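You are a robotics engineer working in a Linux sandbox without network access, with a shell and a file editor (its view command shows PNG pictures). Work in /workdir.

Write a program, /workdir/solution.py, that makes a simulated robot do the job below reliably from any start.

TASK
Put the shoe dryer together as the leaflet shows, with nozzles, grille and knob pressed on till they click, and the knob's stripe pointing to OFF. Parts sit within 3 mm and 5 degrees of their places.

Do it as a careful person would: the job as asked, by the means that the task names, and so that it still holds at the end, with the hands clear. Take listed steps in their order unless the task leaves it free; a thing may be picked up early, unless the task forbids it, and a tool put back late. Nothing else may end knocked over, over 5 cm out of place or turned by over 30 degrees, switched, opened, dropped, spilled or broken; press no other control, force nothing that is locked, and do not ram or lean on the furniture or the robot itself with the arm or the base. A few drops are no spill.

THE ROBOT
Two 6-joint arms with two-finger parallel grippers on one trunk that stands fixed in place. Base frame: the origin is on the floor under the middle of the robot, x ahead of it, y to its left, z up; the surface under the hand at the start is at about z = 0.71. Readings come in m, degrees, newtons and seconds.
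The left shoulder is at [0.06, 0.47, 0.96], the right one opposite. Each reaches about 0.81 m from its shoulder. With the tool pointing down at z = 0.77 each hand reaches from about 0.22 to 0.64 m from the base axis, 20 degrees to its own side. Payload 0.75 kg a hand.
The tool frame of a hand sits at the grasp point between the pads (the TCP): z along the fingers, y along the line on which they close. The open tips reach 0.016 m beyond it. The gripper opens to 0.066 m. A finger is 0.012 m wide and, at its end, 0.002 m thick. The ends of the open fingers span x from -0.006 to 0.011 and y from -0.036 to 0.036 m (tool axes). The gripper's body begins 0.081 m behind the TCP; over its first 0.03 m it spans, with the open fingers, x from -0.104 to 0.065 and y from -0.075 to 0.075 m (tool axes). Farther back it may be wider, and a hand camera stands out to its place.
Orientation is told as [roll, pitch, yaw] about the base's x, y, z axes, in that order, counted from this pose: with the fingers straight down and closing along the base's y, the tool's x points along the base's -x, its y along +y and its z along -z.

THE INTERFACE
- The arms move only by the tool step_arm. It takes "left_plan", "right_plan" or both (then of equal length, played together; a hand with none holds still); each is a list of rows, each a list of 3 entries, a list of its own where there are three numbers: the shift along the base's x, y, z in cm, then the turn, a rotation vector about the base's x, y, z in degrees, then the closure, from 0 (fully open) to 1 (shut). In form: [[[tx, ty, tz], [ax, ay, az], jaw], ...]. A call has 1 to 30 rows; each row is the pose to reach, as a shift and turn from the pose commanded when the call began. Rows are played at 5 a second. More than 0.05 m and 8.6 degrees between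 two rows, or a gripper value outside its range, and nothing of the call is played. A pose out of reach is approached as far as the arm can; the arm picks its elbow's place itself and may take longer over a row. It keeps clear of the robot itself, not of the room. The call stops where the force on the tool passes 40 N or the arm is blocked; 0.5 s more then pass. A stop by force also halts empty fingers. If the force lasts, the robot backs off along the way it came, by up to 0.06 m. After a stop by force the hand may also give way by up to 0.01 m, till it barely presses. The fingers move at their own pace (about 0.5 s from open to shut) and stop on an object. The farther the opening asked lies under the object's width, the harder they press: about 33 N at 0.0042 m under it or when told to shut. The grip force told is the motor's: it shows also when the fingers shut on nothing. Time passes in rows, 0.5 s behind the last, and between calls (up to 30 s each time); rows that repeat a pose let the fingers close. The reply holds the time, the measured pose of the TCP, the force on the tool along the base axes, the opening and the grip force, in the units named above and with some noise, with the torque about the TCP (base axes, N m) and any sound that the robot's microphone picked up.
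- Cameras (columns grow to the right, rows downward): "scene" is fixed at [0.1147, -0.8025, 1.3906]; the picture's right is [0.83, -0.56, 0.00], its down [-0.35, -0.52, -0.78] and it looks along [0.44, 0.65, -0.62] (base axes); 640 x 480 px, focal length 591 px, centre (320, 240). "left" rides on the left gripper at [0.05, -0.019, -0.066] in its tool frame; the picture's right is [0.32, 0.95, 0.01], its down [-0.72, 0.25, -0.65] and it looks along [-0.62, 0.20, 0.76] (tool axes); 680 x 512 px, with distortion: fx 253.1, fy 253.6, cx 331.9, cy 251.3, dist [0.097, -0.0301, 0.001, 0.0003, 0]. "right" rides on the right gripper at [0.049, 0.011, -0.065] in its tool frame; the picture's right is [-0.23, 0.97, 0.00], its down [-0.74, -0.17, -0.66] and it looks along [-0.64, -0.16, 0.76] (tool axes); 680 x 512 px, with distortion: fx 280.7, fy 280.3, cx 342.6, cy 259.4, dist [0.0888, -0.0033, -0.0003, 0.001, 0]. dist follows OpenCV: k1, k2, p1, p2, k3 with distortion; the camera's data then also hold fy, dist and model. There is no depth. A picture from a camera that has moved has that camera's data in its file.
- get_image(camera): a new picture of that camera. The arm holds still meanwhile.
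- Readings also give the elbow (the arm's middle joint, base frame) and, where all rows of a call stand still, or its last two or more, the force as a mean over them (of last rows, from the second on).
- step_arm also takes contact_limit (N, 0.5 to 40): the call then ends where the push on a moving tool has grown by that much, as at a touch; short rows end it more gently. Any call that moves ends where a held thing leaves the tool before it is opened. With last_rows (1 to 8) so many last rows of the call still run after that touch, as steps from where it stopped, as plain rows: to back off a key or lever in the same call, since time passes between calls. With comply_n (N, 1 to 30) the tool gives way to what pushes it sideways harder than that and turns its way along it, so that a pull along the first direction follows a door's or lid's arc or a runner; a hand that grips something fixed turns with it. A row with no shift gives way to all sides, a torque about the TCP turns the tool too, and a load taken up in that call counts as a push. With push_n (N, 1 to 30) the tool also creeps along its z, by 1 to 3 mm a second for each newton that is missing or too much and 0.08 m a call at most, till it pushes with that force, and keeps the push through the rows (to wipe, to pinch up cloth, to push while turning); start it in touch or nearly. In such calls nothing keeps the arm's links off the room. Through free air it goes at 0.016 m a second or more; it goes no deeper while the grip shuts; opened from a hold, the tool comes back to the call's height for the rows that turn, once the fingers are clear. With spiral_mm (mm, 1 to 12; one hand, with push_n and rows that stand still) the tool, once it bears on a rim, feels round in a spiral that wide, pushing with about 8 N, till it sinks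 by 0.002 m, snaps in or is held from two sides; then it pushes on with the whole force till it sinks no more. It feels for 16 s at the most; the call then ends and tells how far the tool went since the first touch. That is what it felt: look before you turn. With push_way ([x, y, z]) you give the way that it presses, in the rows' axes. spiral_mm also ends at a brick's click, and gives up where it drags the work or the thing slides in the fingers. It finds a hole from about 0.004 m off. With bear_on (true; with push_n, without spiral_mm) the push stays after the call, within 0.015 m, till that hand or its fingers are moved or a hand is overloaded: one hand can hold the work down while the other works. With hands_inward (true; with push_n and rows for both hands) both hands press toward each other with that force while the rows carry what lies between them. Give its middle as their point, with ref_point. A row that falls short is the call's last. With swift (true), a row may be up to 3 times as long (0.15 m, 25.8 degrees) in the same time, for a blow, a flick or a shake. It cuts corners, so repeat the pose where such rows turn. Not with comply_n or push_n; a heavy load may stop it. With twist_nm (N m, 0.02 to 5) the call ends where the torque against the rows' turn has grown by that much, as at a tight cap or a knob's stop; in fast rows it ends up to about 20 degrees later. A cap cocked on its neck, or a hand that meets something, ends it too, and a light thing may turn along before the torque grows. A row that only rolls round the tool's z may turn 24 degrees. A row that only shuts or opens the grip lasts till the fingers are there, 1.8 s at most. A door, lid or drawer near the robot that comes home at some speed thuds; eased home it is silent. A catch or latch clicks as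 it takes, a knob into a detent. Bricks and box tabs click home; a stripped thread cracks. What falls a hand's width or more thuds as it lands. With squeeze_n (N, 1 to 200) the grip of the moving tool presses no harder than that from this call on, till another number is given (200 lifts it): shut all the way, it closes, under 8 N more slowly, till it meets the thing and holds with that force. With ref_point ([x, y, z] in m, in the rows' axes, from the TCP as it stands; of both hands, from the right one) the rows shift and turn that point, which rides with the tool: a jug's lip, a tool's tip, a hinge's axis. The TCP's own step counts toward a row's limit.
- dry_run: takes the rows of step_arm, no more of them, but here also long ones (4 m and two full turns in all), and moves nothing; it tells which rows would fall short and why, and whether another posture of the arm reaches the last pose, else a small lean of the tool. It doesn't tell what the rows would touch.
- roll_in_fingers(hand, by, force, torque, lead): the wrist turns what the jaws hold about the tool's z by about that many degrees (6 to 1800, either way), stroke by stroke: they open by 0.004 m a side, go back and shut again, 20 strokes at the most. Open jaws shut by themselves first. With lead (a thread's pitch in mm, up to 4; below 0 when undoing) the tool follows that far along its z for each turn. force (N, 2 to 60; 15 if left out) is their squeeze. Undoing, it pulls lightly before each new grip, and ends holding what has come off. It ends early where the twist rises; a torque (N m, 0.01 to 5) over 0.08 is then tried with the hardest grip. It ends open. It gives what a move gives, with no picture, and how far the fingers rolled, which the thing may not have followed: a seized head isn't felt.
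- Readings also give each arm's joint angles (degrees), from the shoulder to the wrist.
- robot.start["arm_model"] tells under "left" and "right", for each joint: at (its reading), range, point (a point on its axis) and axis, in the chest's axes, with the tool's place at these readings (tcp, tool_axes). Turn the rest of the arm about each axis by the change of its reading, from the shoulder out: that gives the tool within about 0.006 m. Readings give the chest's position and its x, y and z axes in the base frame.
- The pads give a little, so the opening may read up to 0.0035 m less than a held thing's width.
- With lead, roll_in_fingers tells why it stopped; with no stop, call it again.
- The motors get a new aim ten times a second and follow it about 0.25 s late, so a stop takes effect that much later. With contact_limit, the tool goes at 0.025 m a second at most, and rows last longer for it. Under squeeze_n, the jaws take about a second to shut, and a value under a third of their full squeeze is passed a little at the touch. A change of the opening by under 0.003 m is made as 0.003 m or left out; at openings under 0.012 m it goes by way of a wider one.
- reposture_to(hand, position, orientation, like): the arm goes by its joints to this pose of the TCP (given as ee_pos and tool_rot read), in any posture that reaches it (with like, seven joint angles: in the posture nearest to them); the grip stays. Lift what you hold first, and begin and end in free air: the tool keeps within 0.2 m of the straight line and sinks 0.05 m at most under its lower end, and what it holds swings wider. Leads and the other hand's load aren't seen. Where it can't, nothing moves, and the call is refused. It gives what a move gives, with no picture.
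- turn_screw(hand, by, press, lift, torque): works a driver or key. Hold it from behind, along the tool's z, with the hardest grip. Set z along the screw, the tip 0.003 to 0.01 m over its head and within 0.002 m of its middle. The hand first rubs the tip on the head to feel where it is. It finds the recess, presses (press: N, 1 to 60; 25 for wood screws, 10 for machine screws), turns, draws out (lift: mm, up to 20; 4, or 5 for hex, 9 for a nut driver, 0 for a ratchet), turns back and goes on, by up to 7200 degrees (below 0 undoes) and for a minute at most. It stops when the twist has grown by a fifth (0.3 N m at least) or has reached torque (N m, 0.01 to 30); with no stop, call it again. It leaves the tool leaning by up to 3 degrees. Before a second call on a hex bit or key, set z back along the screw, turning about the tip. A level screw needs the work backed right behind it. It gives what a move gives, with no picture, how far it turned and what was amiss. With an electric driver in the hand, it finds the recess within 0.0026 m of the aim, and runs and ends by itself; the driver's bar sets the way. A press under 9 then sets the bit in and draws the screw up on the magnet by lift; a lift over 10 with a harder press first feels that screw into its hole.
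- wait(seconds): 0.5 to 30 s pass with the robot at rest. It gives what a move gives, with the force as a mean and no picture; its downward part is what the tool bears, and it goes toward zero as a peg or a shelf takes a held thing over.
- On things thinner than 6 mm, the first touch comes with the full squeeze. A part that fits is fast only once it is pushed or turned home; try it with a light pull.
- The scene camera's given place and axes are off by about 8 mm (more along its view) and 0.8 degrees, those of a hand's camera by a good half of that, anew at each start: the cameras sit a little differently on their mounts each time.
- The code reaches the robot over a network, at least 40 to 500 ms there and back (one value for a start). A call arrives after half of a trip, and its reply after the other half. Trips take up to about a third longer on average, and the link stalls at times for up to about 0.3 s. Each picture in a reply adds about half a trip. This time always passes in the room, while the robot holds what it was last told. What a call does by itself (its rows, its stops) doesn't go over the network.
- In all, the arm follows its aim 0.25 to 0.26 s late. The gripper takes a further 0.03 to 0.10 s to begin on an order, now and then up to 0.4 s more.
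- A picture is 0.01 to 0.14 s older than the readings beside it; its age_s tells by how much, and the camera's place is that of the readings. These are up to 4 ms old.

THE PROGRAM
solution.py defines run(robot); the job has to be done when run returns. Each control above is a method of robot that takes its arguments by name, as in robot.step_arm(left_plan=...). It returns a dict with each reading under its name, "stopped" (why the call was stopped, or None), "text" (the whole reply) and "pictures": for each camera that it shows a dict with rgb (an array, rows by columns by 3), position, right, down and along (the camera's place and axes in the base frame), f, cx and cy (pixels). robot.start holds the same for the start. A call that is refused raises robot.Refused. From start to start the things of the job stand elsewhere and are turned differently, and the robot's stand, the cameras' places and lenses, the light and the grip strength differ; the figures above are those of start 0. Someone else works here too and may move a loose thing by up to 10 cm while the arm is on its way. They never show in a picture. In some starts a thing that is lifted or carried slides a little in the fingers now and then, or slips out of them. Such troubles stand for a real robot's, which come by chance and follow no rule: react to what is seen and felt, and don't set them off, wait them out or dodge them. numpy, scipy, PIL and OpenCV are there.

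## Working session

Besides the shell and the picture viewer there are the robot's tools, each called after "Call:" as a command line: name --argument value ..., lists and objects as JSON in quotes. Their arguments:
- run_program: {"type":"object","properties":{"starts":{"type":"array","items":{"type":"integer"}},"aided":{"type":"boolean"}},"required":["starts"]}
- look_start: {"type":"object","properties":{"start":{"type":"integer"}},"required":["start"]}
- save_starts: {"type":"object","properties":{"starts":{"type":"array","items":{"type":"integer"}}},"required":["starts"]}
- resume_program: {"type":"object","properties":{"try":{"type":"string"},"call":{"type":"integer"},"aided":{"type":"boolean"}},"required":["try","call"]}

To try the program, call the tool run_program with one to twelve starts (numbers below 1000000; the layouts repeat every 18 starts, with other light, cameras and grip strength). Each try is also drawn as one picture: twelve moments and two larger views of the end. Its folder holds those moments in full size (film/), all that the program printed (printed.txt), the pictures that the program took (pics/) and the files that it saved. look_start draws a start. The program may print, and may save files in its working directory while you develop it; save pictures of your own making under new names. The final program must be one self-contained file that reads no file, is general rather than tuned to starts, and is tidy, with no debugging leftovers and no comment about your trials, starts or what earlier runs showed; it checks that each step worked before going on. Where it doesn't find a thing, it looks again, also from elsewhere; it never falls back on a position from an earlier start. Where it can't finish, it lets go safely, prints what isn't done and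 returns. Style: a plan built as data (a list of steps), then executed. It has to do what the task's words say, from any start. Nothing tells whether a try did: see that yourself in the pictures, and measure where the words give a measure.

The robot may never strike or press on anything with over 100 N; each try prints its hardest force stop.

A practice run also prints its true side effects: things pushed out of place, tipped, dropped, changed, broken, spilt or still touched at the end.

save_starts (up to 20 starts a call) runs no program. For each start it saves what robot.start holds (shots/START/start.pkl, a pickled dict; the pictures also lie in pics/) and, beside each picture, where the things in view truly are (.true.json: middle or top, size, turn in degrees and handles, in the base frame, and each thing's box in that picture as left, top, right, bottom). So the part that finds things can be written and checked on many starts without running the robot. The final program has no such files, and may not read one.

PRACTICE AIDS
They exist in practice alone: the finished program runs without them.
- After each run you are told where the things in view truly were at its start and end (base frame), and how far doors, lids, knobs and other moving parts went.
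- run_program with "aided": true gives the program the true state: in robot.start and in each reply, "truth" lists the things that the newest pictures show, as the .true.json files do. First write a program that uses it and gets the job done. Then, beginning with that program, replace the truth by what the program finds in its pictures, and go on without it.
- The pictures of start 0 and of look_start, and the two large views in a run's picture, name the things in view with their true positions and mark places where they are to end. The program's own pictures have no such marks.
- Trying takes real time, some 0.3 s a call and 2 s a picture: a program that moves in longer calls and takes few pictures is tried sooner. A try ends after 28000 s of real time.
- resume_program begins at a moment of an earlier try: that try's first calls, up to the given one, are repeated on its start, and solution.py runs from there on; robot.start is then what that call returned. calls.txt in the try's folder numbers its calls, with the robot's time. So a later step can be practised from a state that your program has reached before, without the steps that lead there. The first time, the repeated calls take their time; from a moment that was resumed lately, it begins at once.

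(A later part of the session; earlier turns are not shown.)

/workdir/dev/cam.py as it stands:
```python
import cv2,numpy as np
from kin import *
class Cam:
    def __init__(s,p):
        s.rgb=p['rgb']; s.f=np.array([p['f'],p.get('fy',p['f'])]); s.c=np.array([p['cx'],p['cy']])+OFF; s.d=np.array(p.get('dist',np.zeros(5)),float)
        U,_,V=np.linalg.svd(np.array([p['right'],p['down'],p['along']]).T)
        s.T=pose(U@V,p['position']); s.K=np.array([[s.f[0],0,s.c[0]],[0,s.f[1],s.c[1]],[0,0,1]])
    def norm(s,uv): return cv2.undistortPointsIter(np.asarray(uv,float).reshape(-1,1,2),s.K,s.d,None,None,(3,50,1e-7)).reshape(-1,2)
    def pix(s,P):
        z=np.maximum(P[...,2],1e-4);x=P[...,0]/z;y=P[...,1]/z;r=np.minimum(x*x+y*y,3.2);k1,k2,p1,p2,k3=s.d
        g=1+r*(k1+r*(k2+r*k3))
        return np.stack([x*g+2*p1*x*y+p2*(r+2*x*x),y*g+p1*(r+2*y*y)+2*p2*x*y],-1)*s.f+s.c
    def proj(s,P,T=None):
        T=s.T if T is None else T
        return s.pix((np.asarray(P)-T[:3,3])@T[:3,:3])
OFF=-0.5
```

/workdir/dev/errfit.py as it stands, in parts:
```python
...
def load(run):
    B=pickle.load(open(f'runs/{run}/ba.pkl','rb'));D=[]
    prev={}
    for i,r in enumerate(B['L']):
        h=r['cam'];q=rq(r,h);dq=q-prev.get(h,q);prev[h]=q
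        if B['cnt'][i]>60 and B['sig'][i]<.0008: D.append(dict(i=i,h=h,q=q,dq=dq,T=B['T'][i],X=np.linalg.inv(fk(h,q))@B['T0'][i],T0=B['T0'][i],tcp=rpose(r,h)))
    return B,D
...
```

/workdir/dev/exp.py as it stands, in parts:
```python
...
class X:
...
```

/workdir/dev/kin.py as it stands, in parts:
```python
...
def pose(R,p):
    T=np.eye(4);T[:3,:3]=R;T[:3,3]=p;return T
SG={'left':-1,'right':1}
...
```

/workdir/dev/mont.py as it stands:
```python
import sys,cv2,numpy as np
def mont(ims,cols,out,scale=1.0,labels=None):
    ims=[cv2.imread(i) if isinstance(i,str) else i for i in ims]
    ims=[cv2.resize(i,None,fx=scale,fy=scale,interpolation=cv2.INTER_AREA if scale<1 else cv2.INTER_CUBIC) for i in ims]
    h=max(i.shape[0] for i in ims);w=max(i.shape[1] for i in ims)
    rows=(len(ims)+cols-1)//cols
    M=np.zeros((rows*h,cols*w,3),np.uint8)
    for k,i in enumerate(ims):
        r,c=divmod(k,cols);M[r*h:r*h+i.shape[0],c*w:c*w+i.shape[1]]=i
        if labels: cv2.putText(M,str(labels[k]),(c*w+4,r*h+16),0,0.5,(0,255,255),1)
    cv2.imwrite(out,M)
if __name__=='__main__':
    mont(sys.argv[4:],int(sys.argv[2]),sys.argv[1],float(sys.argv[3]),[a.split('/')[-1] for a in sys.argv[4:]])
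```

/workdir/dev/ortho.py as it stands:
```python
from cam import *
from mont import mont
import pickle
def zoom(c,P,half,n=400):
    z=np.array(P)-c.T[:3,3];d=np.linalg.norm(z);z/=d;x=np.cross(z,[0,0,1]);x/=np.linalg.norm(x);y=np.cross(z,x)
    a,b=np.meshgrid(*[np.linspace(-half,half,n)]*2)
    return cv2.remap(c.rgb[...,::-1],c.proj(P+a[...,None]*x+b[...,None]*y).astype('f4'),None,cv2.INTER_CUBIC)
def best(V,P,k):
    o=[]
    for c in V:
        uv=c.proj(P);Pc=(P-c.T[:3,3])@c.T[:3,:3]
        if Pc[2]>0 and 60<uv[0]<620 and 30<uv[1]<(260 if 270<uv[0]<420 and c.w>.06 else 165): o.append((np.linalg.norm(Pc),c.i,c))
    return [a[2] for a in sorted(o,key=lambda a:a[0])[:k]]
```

View /workdir/view/a.png

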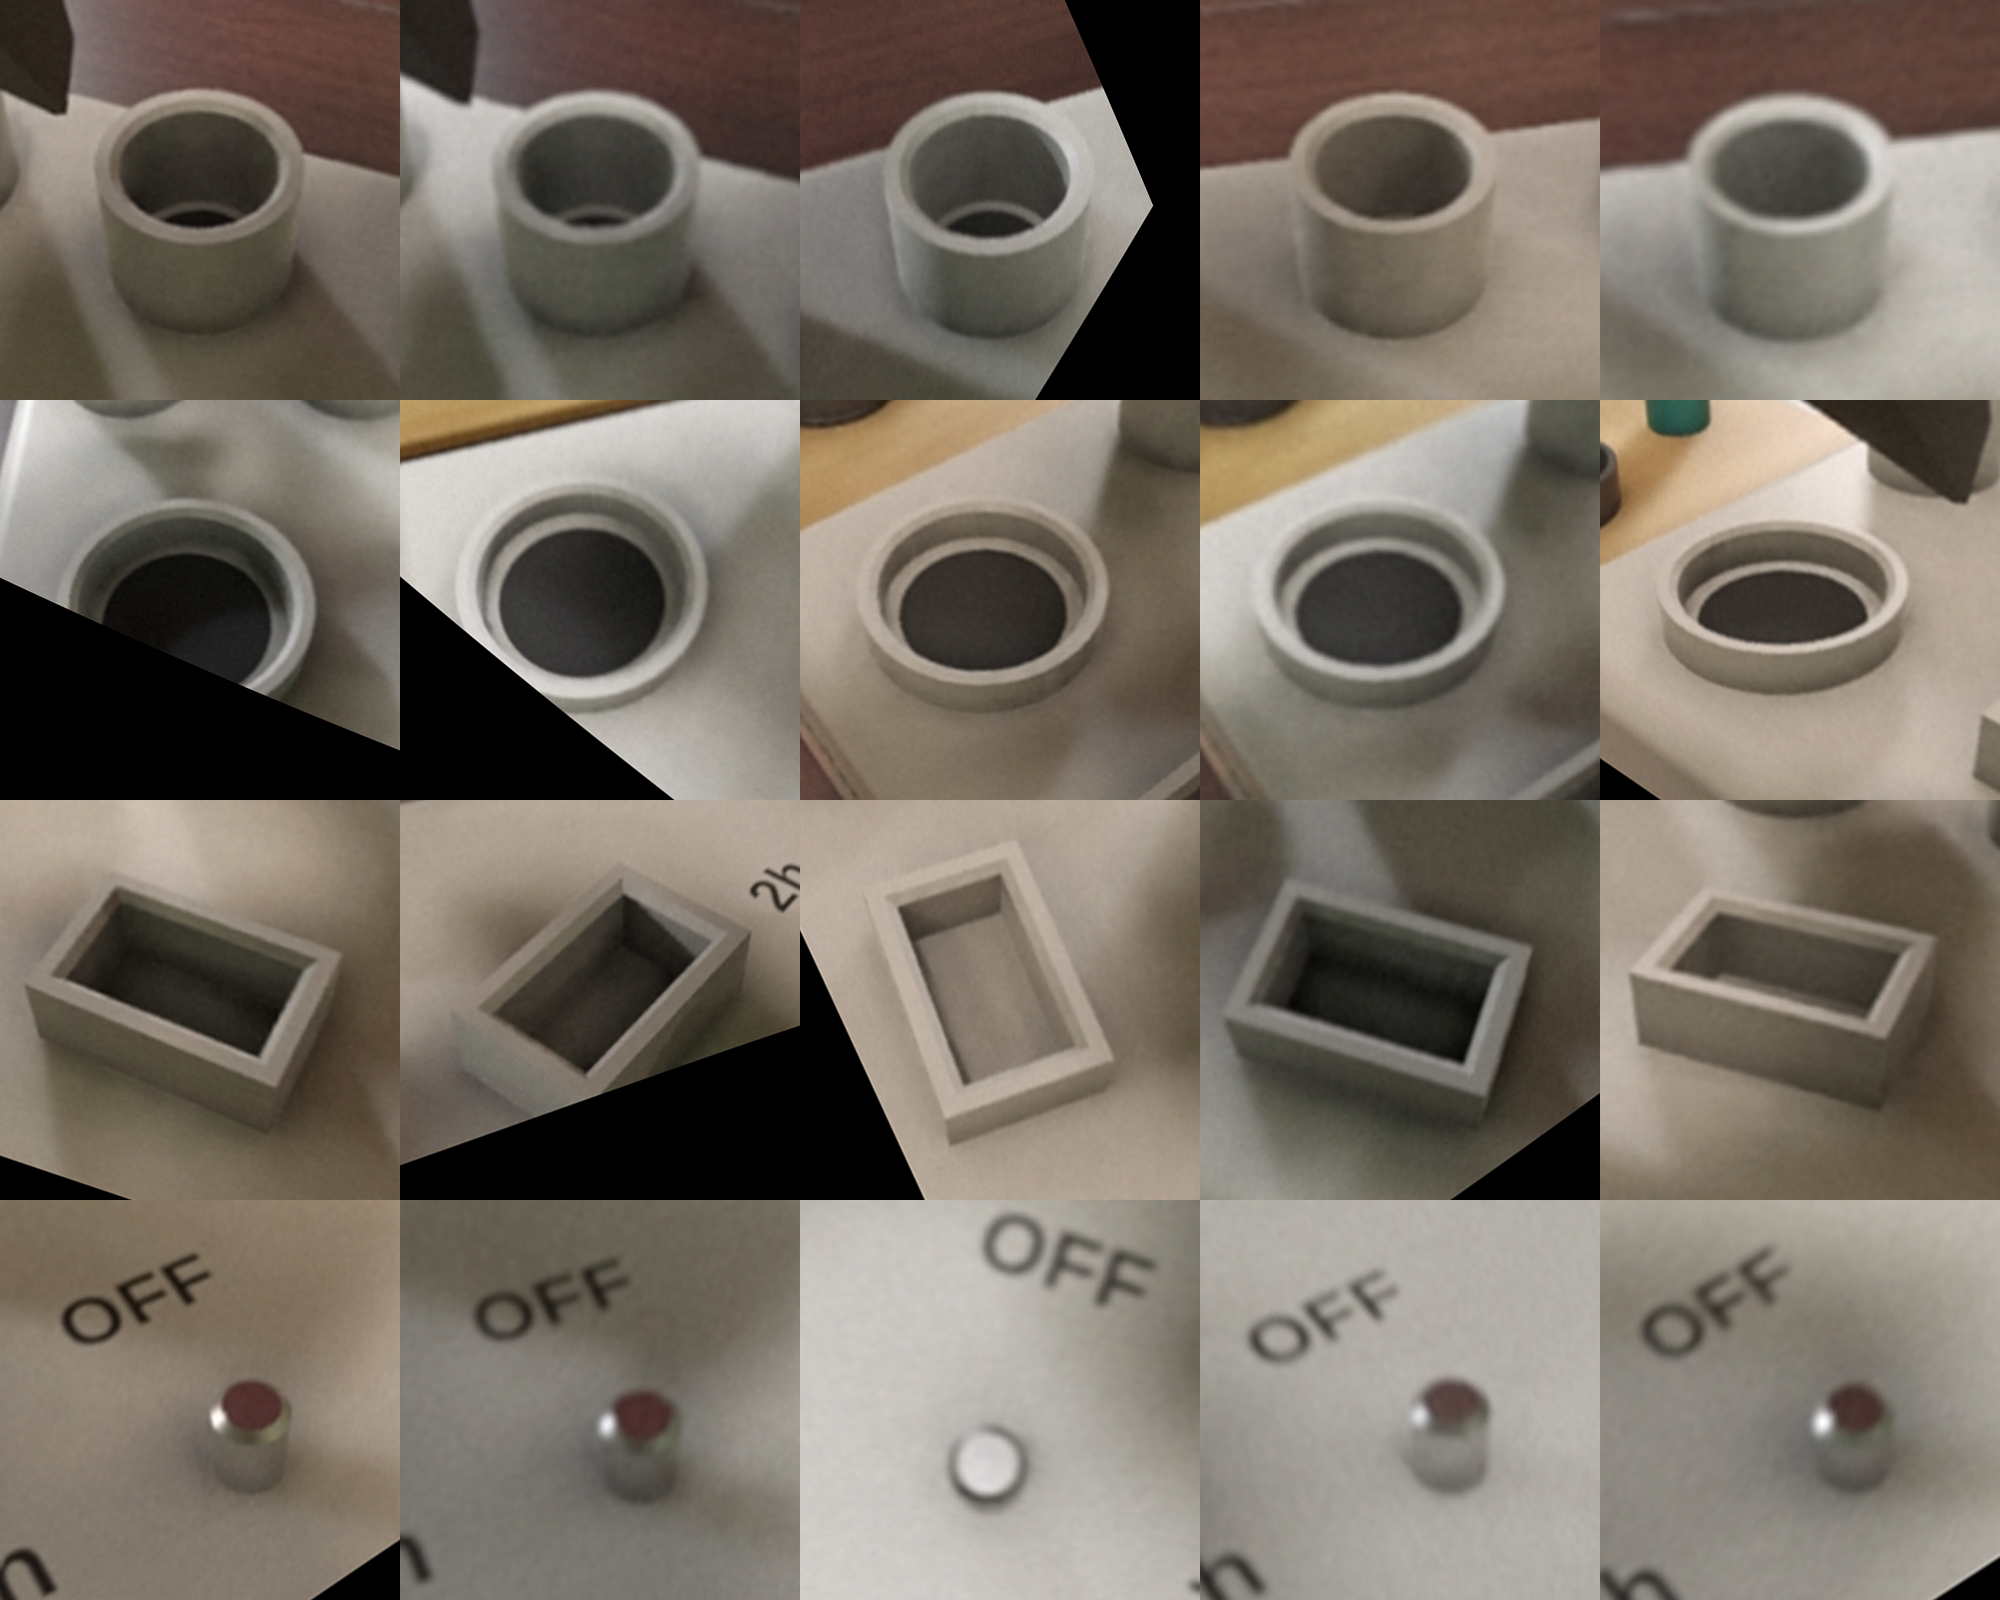

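```bash
cd /workdir/dev; python3 - <<'E'
from ortho import *
V=pickle.load(open('../runs/007_start14/views.pkl','rb'))+pickle.load(open('../runs/007_start32/views.pkl','rb'))
ims=[]
for P,hf,k in[((.483,-.286,.728),.035,3),((.486,.204,.728),.035,3),((.34,.204,.73),.038,3),((.409,.204,.742),.033,3),((.43,-.204,.737),.033,3),((.375,-.297,.737),.033,3),((.314,.29,.728),.03,2),((.519,-.381,.738),.03,2),((.566,.225,.777),.07,2)]:
    ims+=[zoom(c,np.array(P),hf,300) for c in best(V,np.array(P),2*k)[::2]]
mont(ims,6,'../view/a.png')
im=cv2.imread('../shots/3/pics/000_scene.png');im0=cv2.imread('../shots/0/pics/000_scene.png')
mont([im[255:345,475:545],im0[240:325,475:545],im0[190:265,405:475]],3,'../view/b.png',7)
E
```

```text
(no output)
```

View /workdir/view/a.png

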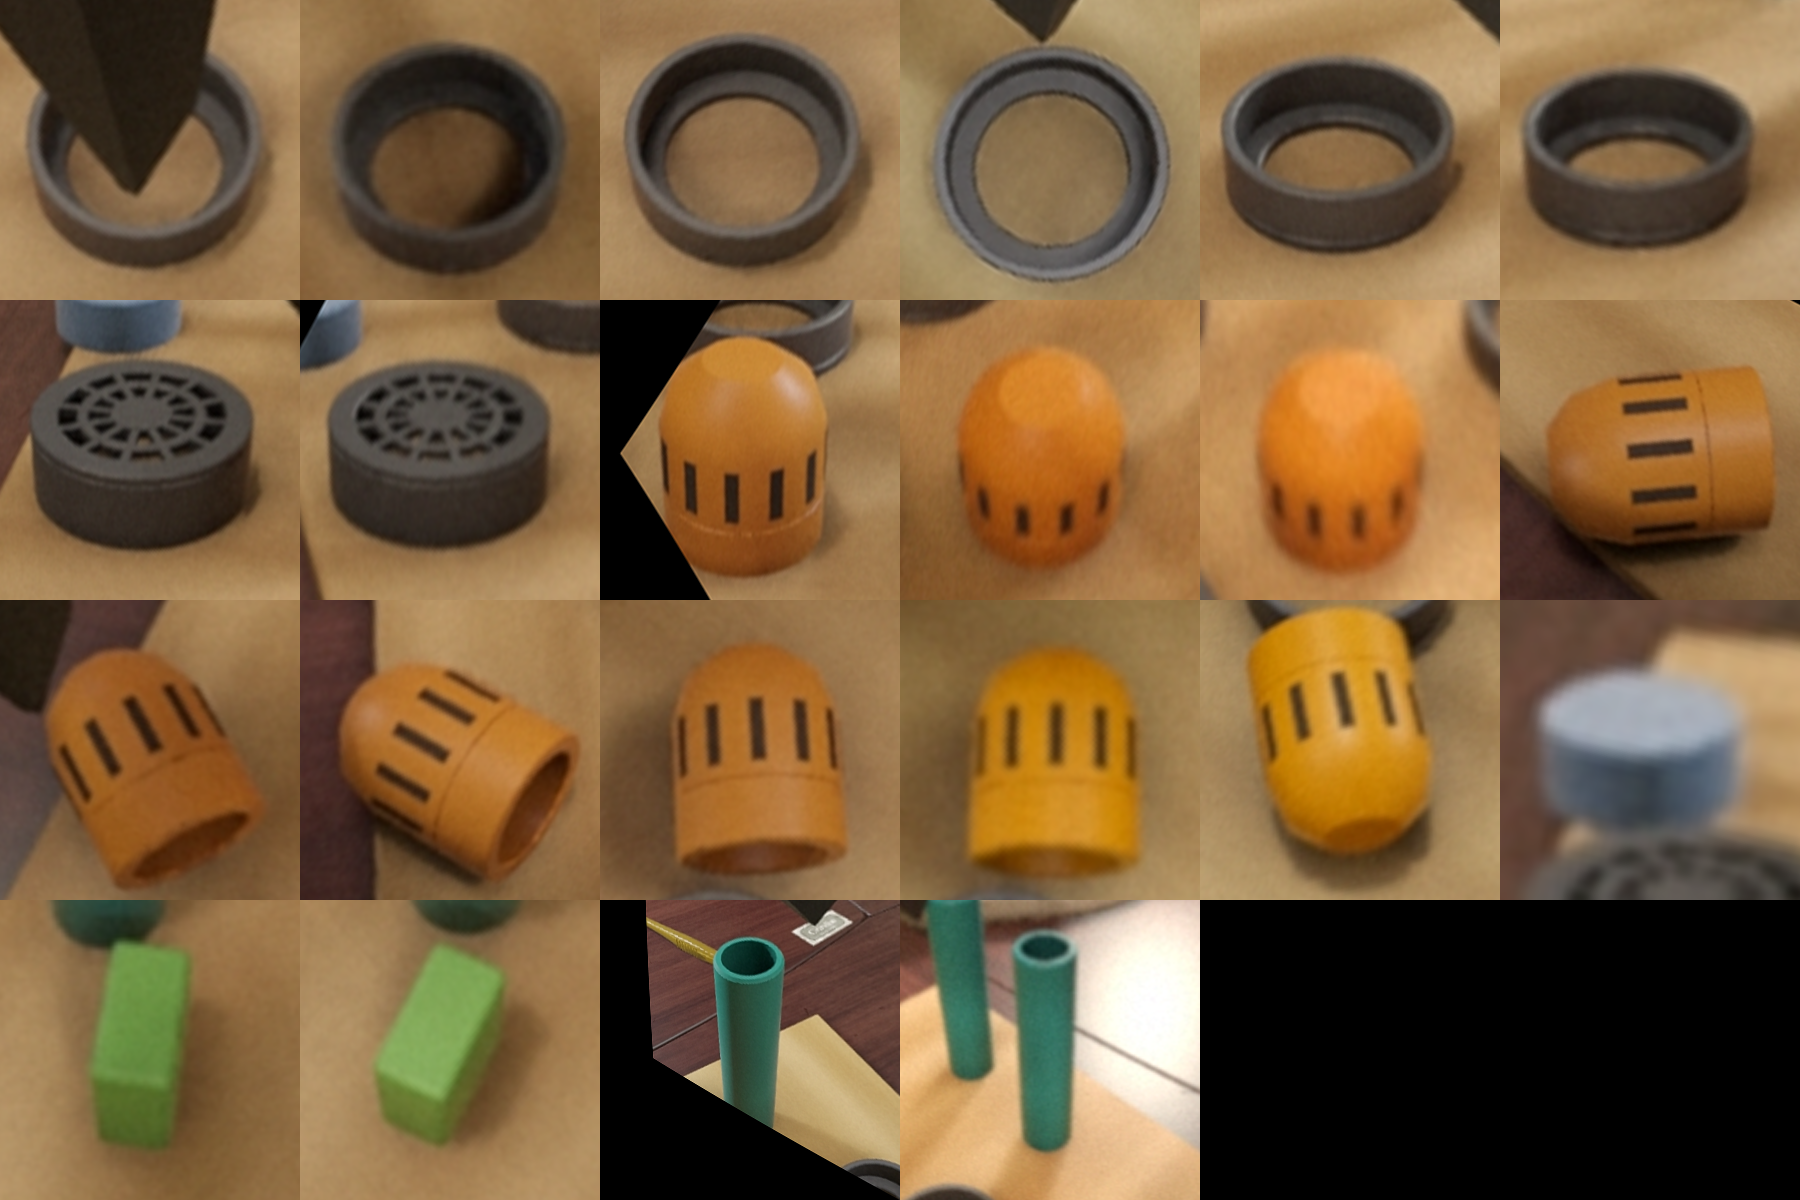

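View /workdir/view/b.png

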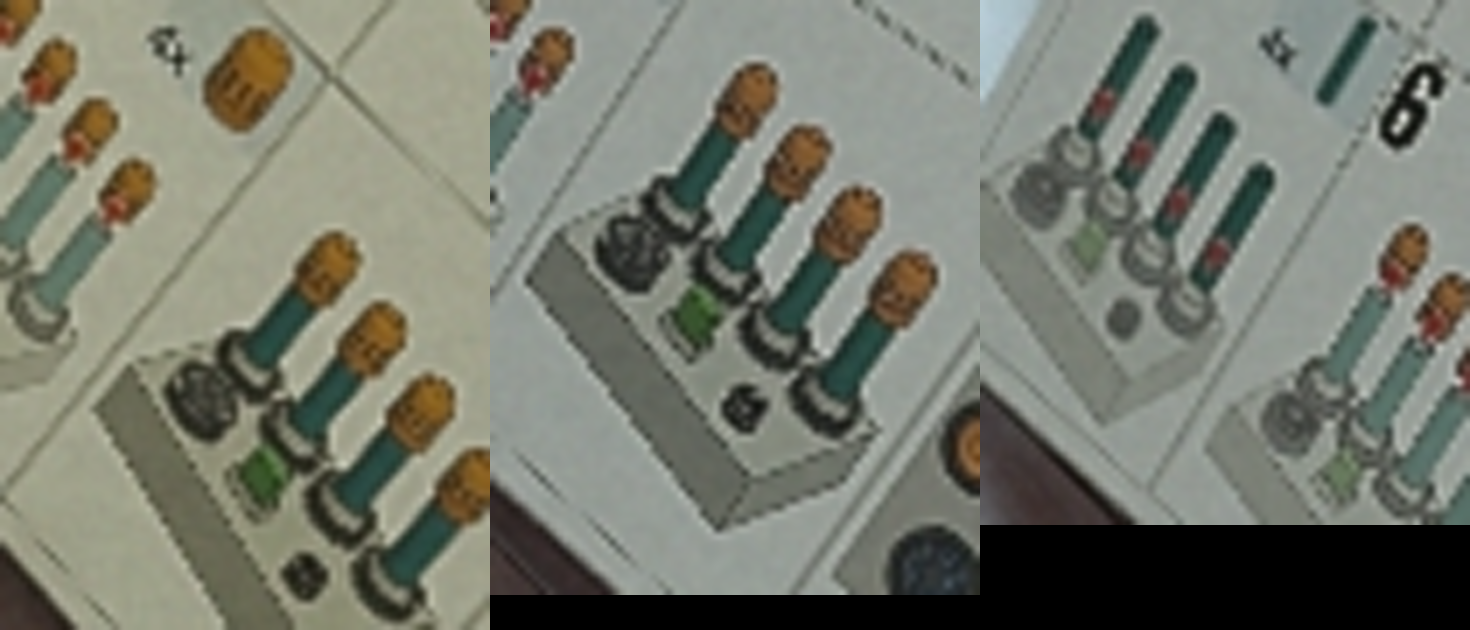

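```bash
cd /workdir/dev; cat > meas.py <<'E'
# (r,z) edge-vote maps for a lathe about a given axis, from calibrated views
from ortho import *
from scipy.optimize import minimize
from scipy.ndimage import map_coordinates,maximum_filter
def prep(V):
    for h in SG:
        st=np.array([c.rgb.max(2) for c in V if c.h==h and c.w>.06]);m=cv2.dilate((np.percentile(st,85,axis=0)<85).astype('u1'),np.ones((9,9)))
        for c in V:
            if c.h!=h: continue
            g=cv2.GaussianBlur(np.log(c.rgb.astype('f4')+25),(0,0),.7)
            c.g=np.concatenate([cv2.Sobel(g,-1,1,0),cv2.Sobel(g,-1,0,1)],2)/8
            c.m=m.copy()
            if c.w<.06:c.m[185:]=1
            c.g[c.m>0]=0
    return V
def samp(im,uv):
    u=uv.reshape(-1,2).astype('f4');n=len(u);u=np.r_[u,np.zeros((-n%1000,2),'f4')].reshape(-1,1000,2)
    return np.concatenate([cv2.remap(np.ascontiguousarray(im[...,k:k+3]),u,None,cv2.INTER_LINEAR) for k in(0,3)],-1).reshape(-1,6)[:n].reshape(uv.shape[:-1]+(6,))
def resp(c,P,Tn):
    uv=c.proj(P);t=c.proj(P+Tn*1e-4)-uv;t/=np.linalg.norm(t,axis=-1,keepdims=True)+1e-12
    g=samp(c.g,uv);gn=np.linalg.norm(g[...,:3]*t[...,1:]-g[...,3:]*t[...,:1],axis=-1);gt=np.linalg.norm(g[...,:3]*t[...,:1]+g[...,3:]*t[...,1:],axis=-1)
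    return np.sqrt(np.maximum(gn-2*gt,0))
ph=np.linspace(0,2*np.pi,90,endpoint=False)
def circ(V,T,r,z):
    r=np.asarray(r)[...,None];z=np.asarray(z)[...,None]
    P=np.stack([r*np.cos(ph),r*np.sin(ph),z+0*ph+0*r],-1)@T[:3,:3].T+T[:3,3];Tn=np.stack([-np.sin(ph),np.cos(ph),0*ph],-1)@T[:3,:3].T
    return np.mean([resp(c,P,Tn).mean(-1) for c in V],0)
def fitcirc(V,p,r,span=.004):
    V=best(V,np.array(p),14)
    f=lambda x:-circ(V,pose(np.eye(3),x[:3]*1e-3),x[3]*1e-3,0.)
    x0=np.r_[p,r]*1e3;g=np.arange(-span,span+1e-6,.001)
    D=np.stack(np.meshgrid(g,g,g),-1).reshape(-1,1,3);P=p+D+np.stack([r*np.cos(ph),r*np.sin(ph),0*ph],-1)[::3]
    s=np.mean([resp(c,P,np.stack([-np.sin(ph),np.cos(ph),0*ph],-1)[::3]).mean(-1) for c in V],0);x0[:3]+=D[s.argmax(),0]*1e3
    o=minimize(f,x0,method='Nelder-Mead',options=dict(initial_simplex=x0+np.r_[np.zeros((1,4)),np.eye(4)*.4],xatol=.02,fatol=1e-4))
    return o.x,-o.fun
def vote(V,T,rmax,z0,z1,k=16):
    V=best(V,T[:3,3]+T[:3,2]*(z0+z1)/2e3,k)
    r,z=np.meshgrid(np.arange(0,rmax,.2),np.arange(z1,z0,-.2));S=circ(V,T,r*1e-3,z*1e-3)
    pk=np.argwhere((S==maximum_filter(S,7))&(S>.55*S.max()));pk=sorted(pk,key=lambda a:-S[tuple(a)])[:9]
    print('   peaks',[(round(float(r[tuple(a)]),1),round(float(z[tuple(a)]),1),round(float(S[tuple(a)]),2)) for a in pk])
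    return cv2.applyColorMap((255*(S/S.max())**2).astype('u1'),cv2.COLORMAP_VIRIDIS)
E
OMP_NUM_THREADS=1 python3 - <<'E'
from meas import *
np.set_printoptions(precision=2,suppress=True)
for run in('14','32'):
    V=prep(pickle.load(open(f'../runs/007_start{run}/views.pkl','rb')))
    for y in(.069,.009,-.051,-.111):
        x,s=fitcirc(V,[.522,y,.793],.014,.006);print('socket',x,s)
    x,s=fitcirc(V,[.522,-.051,.793],.014,.006);vote(V,pose(np.eye(3),[*x[:2]*1e-3,0]),22,755,800)
    x,s=fitcirc(V,[.447,.051,.763],.0175,.006);print('well',x,s);vote(V,pose(np.eye(3),[*x[:2]*1e-3,0]),29,755,785)
    x,s=fitcirc(V,[.442,-.096,.775],.003,.005);print('shaft',x,s);vote(V,pose(np.eye(3),[*x[:2]*1e-3,0]),8,755,785)
    for p in([.486,.204,.736],[.483,-.286,.736]):
        x,s=fitcirc(V,p,.0265,.004);print('cup',x,s);vote(V,pose(np.eye(3),[*x[:2]*1e-3,0]),30,712,742)
    x,s=fitcirc(V,[.34,.204,.741],.028,.004);print('grille',x,s);vote(V,pose(np.eye(3),[*x[:2]*1e-3,0]),31,712,747)
    x,s=fitcirc(V,[.566,.225,.834],.0105,.004);print('pipe',x,s);vote(V,pose(np.eye(3),[*x[:2]*1e-3,0]),17,825,840)
E
```

```text
socket [521.37  69.98 791.41  13.3 ] 0.515122413011339
socket [521.34  10.41 791.82  13.3 ] 0.5034210167998211
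socket [521.58 -49.13 791.82  13.27] 0.5055942212140351
socket [ 521.65 -108.47  792.09   12.82] 0.4901678542722567
   peaks [(13.2, 791.8, 0.51), (16.0, 795.0, 0.34), (17.8, 793.4, 0.34)]
well [444.48  52.21 766.5   16.8 ] 0.510658287475602
   peaks [(16.6, 766.6, 0.51), (20.6, 774.4, 0.44)]
shaft [440.25 -91.99 775.84   2.67] 0.3290865576439212
   peaks [(2.6, 775.8, 0.31), (3.8, 766.2, 0.2)]
cup [482.47 204.19 734.81  24.99] 0.42840231482176333
   peaks [(25.0, 734.8, 0.44), (26.6, 720.6, 0.32), (23.6, 716.2, 0.26), (29.0, 729.6, 0.26), (18.0, 720.8, 0.25), (17.4, 723.2, 0.25)]
cup [ 481.47 -285.56  734.39   25.2 ] 0.4575826012545016
   peaks [(25.2, 734.4, 0.44), (24.0, 735.8, 0.43), (26.6, 720.2, 0.34), (18.6, 719.4, 0.25)]
grille [337.57 205.82 739.15  27.68] 0.36310446091054277
   peaks [(27.8, 739.2, 0.36), (21.2, 739.4, 0.36), (27.4, 718.0, 0.36), (23.0, 713.8, 0.24), (16.0, 739.4, 0.24), (7.0, 739.8, 0.23), (19.2, 741.4, 0.22), (2.6, 726.8, 0.21)]
pipe [563.46 225.88 833.52   8.73] 0.5684492605261272
   peaks [(8.8, 833.6, 0.57), (11.6, 831.6, 0.36)]
socket [520.74  70.51 791.49  13.51] 0.610301588901909
socket [520.92  11.   791.65  13.44] 0.5861007513414923
socket [520.93 -48.46 791.92  13.37] 0.5252289614904218
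socket [ 521.45 -107.96  791.83   13.14] 0.539957614249638
   peaks [(13.4, 792.0, 0.48), (18.0, 793.2, 0.33), (16.0, 794.8, 0.32)]
well [443.93  52.7  766.36  16.94] 0.553109287055482
   peaks [(16.8, 766.6, 0.59), (20.6, 774.4, 0.45)]
shaft [439.79 -91.45 775.9    2.6 ] 0.34340871059108274
   peaks [(2.6, 776.0, 0.34), (3.8, 766.2, 0.22)]
cup [481.99 205.83 734.22  25.  ] 0.47678061303633407
   peaks [(25.0, 734.2, 0.49), (26.8, 719.8, 0.38), (17.8, 720.6, 0.31)]
cup [ 480.95 -285.63  735.15   25.21] 0.4225539161249348
   peaks [(25.2, 735.2, 0.4), (27.0, 720.0, 0.31), (24.4, 716.4, 0.26), (23.2, 715.6, 0.26)]
grille [336. 200. 737.  28.] nan
   peaks [(2.8, 726.2, 0.38), (20.8, 746.2, 0.34), (27.2, 746.0, 0.34), (27.0, 725.0, 0.32), (29.0, 728.6, 0.3), (28.2, 727.0, 0.29), (15.8, 746.0, 0.28), (2.0, 734.2, 0.28), (24.6, 742.4, 0.26)]
pipe [563.8  227.03 833.37   9.97] 0.7554599431925028
   peaks [(10.0, 833.4, 0.75), (11.6, 832.0, 0.47)]
numpy/_core/fromnumeric.py:3860: RuntimeWarning: Mean of empty slice.
  return _methods._mean(a, axis=axis, dtype=dtype,
numpy/_core/_methods.py:144: RuntimeWarning: invalid value encountered in scalar divide
  ret = ret.dtype.type(ret / rcount)
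```

```bash
cd /workdir/dev; sed -i 's/def prep(V):/def prep(V,gam=1):/; s/np.log(c.rgb.astype(.f4.)+25)/3*(c.rgb.astype("f4")\/255)**gam/' meas.py; OMP_NUM_THREADS=1 python3 - <<'E' 2>/dev/null
from meas import *
np.set_printoptions(precision=2,suppress=True)
ims=[]
for gam in(1,2.2):
  for run in('14','32'):
    V=prep(pickle.load(open(f'../runs/007_start{run}/views.pkl','rb')),gam);print(run,gam)
    x,s=fitcirc(V,[.522,-.049,.792],.0136,.002);print('socket',x,s);a=vote(V,pose(np.eye(3),[*x[:2]*1e-3,0]),22,755,800,8)
    x,s=fitcirc(V,[.444,.052,.766],.017,.002);print('well',x,s);b=vote(V,pose(np.eye(3),[*x[:2]*1e-3,0]),29,755,785,8)
    x,s=fitcirc(V,[.564,.226,.833],.0105,.002);print('pipe',x,s);vote(V,pose(np.eye(3),[*x[:2]*1e-3,0]),17,825,840)
E
```

```text
14 1
socket [521.62 -49.18 791.81  13.4 ] 0.6438700179090356
   peaks [(13.4, 791.8, 0.65), (17.8, 793.2, 0.48), (16.0, 795.0, 0.45)]
well [444.35  52.22 766.7   16.79] 0.5953676496235937
   peaks [(16.8, 766.8, 0.57), (20.6, 774.4, 0.56), (17.2, 769.0, 0.47), (24.4, 775.6, 0.33), (19.6, 767.6, 0.33)]
pipe [563.7  225.99 833.36   9.  ] 0.6916115553220568
   peaks [(9.0, 833.4, 0.69), (11.8, 831.6, 0.47)]
32 1
socket [520.85 -48.43 791.99  13.43] 0.7572806410977417
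   peaks [(13.4, 792.0, 0.65), (17.8, 793.2, 0.49), (16.2, 794.8, 0.45)]
well [443.9   52.7  766.65  16.95] 0.6655914429819496
   peaks [(17.0, 766.6, 0.65), (20.6, 774.6, 0.55)]
pipe [563.82 227.06 833.37   9.97] 0.862559090162852
   peaks [(10.0, 833.4, 0.86), (11.6, 832.0, 0.57)]
14 2.2
socket [521.6  -49.17 791.88  13.52] 0.6032968985989473
   peaks [(13.6, 792.0, 0.58), (17.8, 793.2, 0.47), (16.0, 794.8, 0.42)]
well [444.41  52.2  766.68  16.96] 0.4877410125556049
   peaks [(20.6, 774.4, 0.54), (17.0, 766.6, 0.45), (21.6, 776.0, 0.45), (17.4, 769.0, 0.39), (24.4, 775.6, 0.36), (19.6, 767.4, 0.3)]
pipe [564.33 226.38 832.99   9.28] 0.6312871375979803
   peaks [(9.2, 833.0, 0.63), (12.4, 831.4, 0.48)]
32 2.2
socket [520.81 -48.42 792.07  13.51] 0.7648092514888167
   peaks [(13.6, 792.0, 0.61), (17.8, 793.2, 0.5), (16.2, 794.6, 0.44)]
well [443.91  52.73 766.66  17.02] 0.559366421407029
   peaks [(20.6, 774.4, 0.54), (17.0, 766.6, 0.52), (17.8, 769.8, 0.38), (24.4, 775.8, 0.38), (19.6, 767.8, 0.32)]
pipe [563.86 227.07 833.38  10.01] 0.7457229089689594
   peaks [(10.0, 833.4, 0.75), (11.8, 832.2, 0.53)]
```

```bash
cd /workdir
cd dev; python3 - <<'E'
from ortho import *
np.set_printoptions(precision=4,suppress=True)
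ims=[];M=[]
for run in('14','32','17'):
    V=pickle.load(open(f'../runs/007_start{run}/views.pkl','rb'))
    for h in SG:
        W=[c for c in V if c.h==h and c.w>.06];c=W[0];m=np.mean([c.rgb for c in W],0);print(h,c.X[:3,3],{c.w for c in V if c.h==h})
        im=np.ascontiguousarray((255*(m/m.max())**.6).astype('u1')[...,::-1])
        for x in(-.006,.011):
            for y in(-.033,.033):
                for z in(0.016,0,-.02,-.04):
                    cv2.circle(im,tuple(int(round(a)) for a in c.proj([x,y,z],c.X)),2,(0,255,0) if x<0 else (0,0,255),-1)
        ims.append(im)
mont(ims,3,'../view/a.png')
E
```

```text
left [ 0.0428 -0.0149 -0.0714] {0.0661, 0.0, 0.033}
right [ 0.0514  0.0154 -0.0614] {0.0661}
left [ 0.0351 -0.0177 -0.0618] {0.066, 0.0, 0.0658, 0.0659, 0.0329, 0.0328}
right [ 0.0599  0.0134 -0.0724] {0.066, 0.0657}
left [ 0.0429 -0.0147 -0.069 ] {0.0661, 0.0, 0.0658, 0.0328}
right [ 0.0511  0.0141 -0.0726] {0.0661, 0.0, 0.0658}
```

View /workdir/view/a.png

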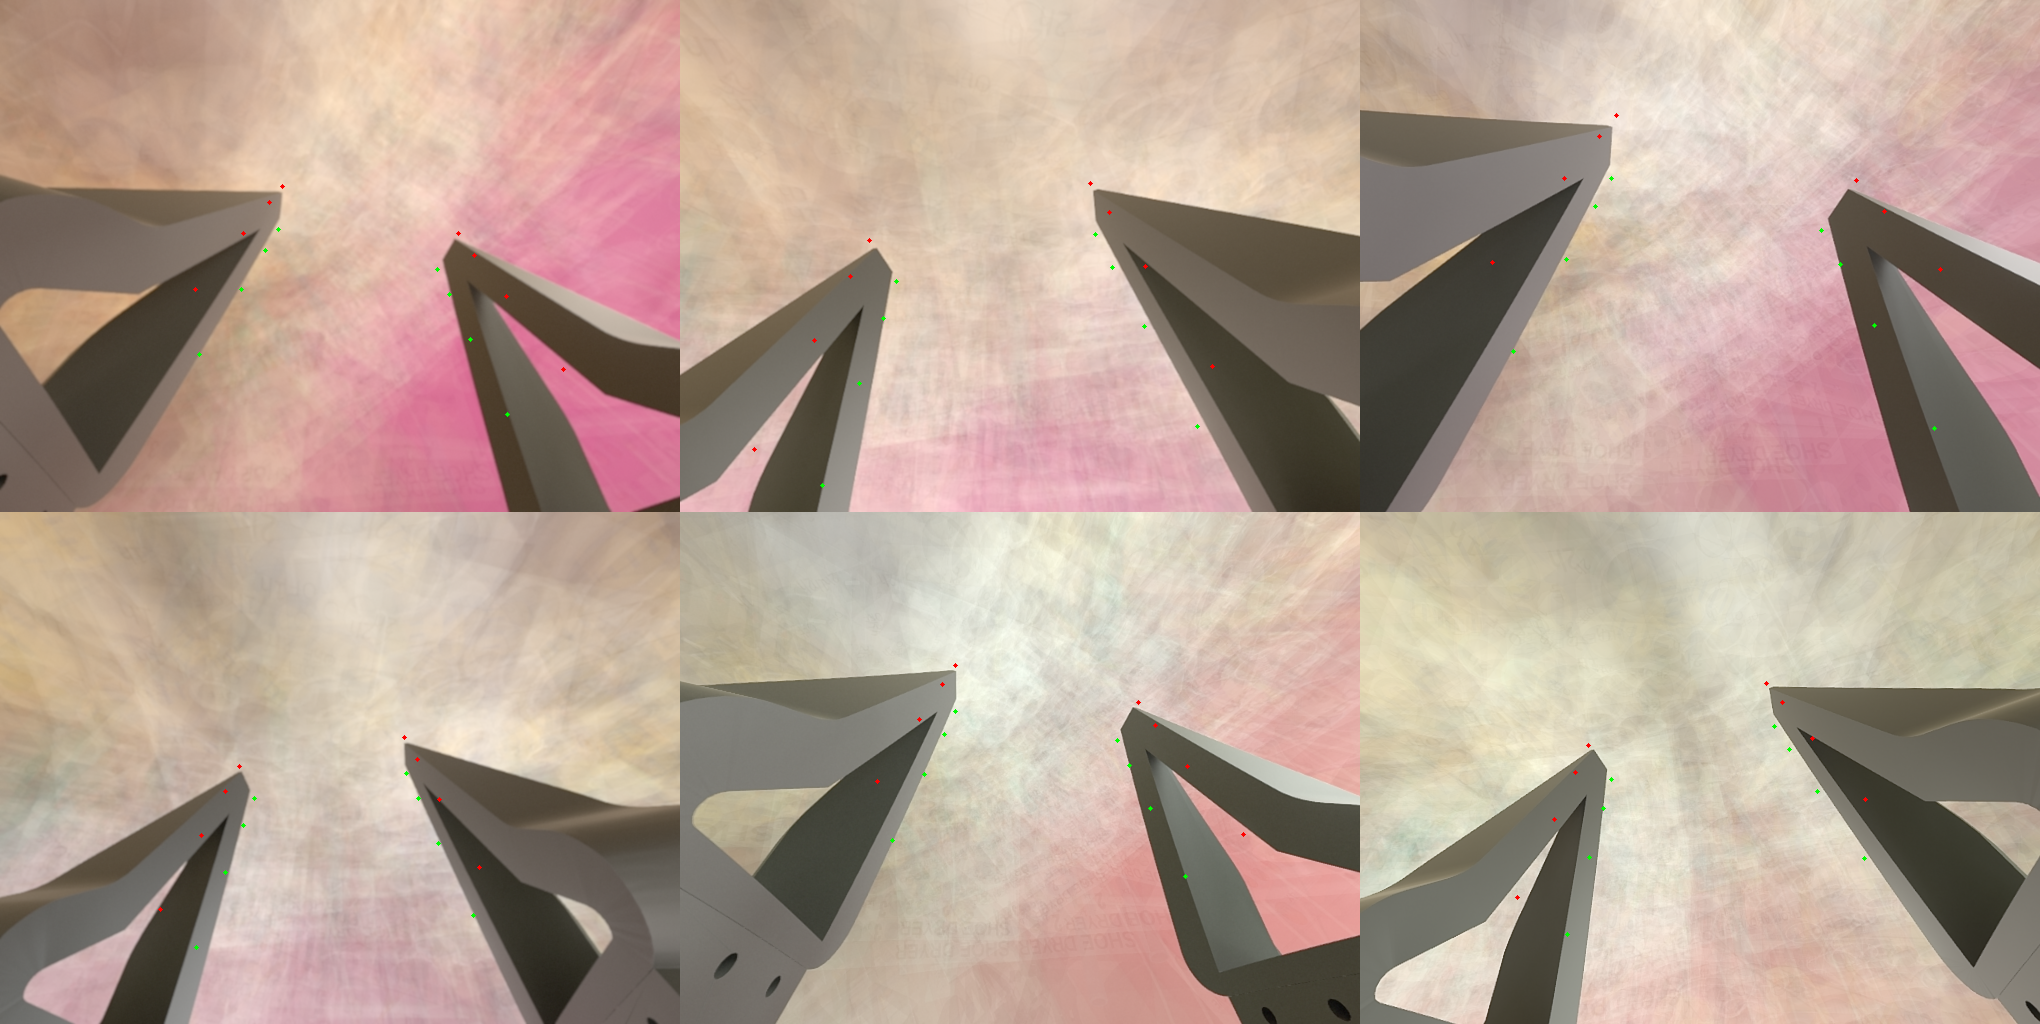

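```bash
cd /workdir/dev; python3 - <<'E'
from ortho import *
np.set_printoptions(precision=1,suppress=True)
C=[]
for run in('14','32','17'):
    V=pickle.load(open(f'../runs/007_start{run}/views.pkl','rb'))
    for h in SG: C.append([c for c in V if c.h==h and c.w>.06][0])
def tri(name,obs):
    A=np.zeros((3,3));b=np.zeros(3);L=[]
    for sgn,u,v in obs:
        k=int(u//680+3*(v//512));c=C[k];d=c.X[:3,:3]@np.r_[c.norm([u%680,v%512])[0],1];d/=np.linalg.norm(d);o=c.X[:3,3].copy()
        d[1]*=sgn;o[1]*=sgn;M=np.eye(3)-np.outer(d,d);A+=M;b+=M@o;L.append((M,o))
    p=np.linalg.solve(A,b);print(name,p*1e3,'res',np.array([np.linalg.norm(M@(p-o)) for M,o in L])*1e3)
tri('tip+x',[(-1,282,193),(1,455,240),(-1,877,248),(1,1093,191),(-1,1612,128),(1,1848,190),(-1,242,772),(1,404,744),(-1,956,672),(1,1133,709),(-1,1594,750),(1,1769,689)])
tri('tip-x',[(-1,280,218),(1,443,260),(-1,892,271),(1,1096,220),(-1,1610,163),(1,1828,218),(-1,250,790),(1,406,765),(-1,956,700),(1,1121,730),(-1,1607,770),(1,1774,714)])
tri('hole tip',[(-1,259,229),(1,468,281),(-1,863,306),(1,1123,243),(-1,1583,179),(1,1867,246),(-1,228,815),(1,424,783),(-1,937,712),(1,1146,749),(-1,1586,796),(1,1797,727)])
tri('hole base',[(-1,99,473),(-1,822,941),(1,1219,972),(1,1974,967)])
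tri('base -x',[(-1,110,488),(-1,832,953),(1,1186,962),(1,1962,975)])
tri('knee in',[(-1,163,226),(1,612,338),(-1,765,328),(1,1275,299),(-1,1420,167),(-1,118,880),(1,515,827),(-1,838,719),(1,1285,794),(1,1880,736)])
tri('hole knee',[(-1,142,293),(1,606,394),(1,1289,382),(-1,1398,281),(-1,97,930),(1,523,882),(-1,833,787),(1,1278,851),(-1,1486,921),(1,1925,800)])
# carve
g=np.mgrid[-.03:.06:.001,.03:.08:.001,-.07:.02:.001].transpose(1,2,3,0)
from scipy.optimize import least_squares
def line(name,obs):
    rows=[]
    for sgn,u,v,u2,v2 in obs:
        k=int(u//680+3*(v//512));c=C[k];d=[c.X[:3,:3]@np.r_[c.norm([a%680,b%512])[0],1]*[1,sgn,1] for a,b in((u,v),(u2,v2))];n=np.cross(*d);n/=np.linalg.norm(n);rows.append((n,c.X[:3,3]*[1,sgn,1]))
    for z in(.016,0,-.02,-.04):
        s=least_squares(lambda p:[n@(np.r_[p,z]-o) for n,o in rows],[0,0],gtol=1e-14);print(name,z,s.x*1e3,s.fun*1e3)
line('outer+x',[(-1,280,191,60,187),(1,458,239,679,336),(-1,874,248,681,372),(1,1098,189,1359,236),(-1,1608,126,1361,111),(1,1851,189,2039,271),(-1,240,772,40,887),(1,408,743,600,800),(-1,953,670,700,685),(1,1136,708,1359,793),(1,1774,687,2039,688)])
E
```

```text
tip+x [ 7.6 33.4 17.4] res [0.5 0.7 0.7 0.5 0.7 0.1 0.3 0.6 0.8 0.  0.7 0.7]
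tip-x [-2.2 33.4 17.3] res [0.7 0.7 0.7 0.6 0.4 0.1 0.2 0.6 0.6 0.4 0.6 0.8]
hole tip [ 1.5 35.3 -0.7] res [0.4 0.5 0.8 0.4 0.7 0.1 0.7 0.4 0.8 0.8 0.4 0.8]
hole base [-19.4  41.4 -53.9] res [0.4 0.7 0.5 0.8]
base -x [-30.1  42.7 -52.1] res [1.2 0.7 2.3 0.9]
knee in [ 17.5  39.8 -33.9] res [ 0.4  2.  11.8  2.8  1.7  2.6  2.7  0.2  0.3  1. ]
hole knee [ 11.5  38.6 -43.4] res [0.4 0.6 0.5 1.  3.8 0.5 1.2 1.5 1.1 0.7]
outer+x 0.016 [ 8.4 34.6] [ 0.4  0.2 -0.7  0.4 -0.5 -0.2 -0.5 -0.4  0.5  0.1  0.6]
outer+x 0 [11.5 41.9] [ 0.4  0.5 -0.6  0.4 -0.5 -0.6 -0.3 -0.5  0.4  0.3  0.6]
outer+x -0.02 [15.4 51.1] [ 0.4  0.8 -0.5  0.4 -0.5 -1.1 -0.1 -0.6  0.3  0.5  0.6]
outer+x -0.04 [19.3 60.3] [ 0.3  1.1 -0.4  0.3 -0.6 -1.6  0.  -0.7  0.1  0.7  0.6]
```

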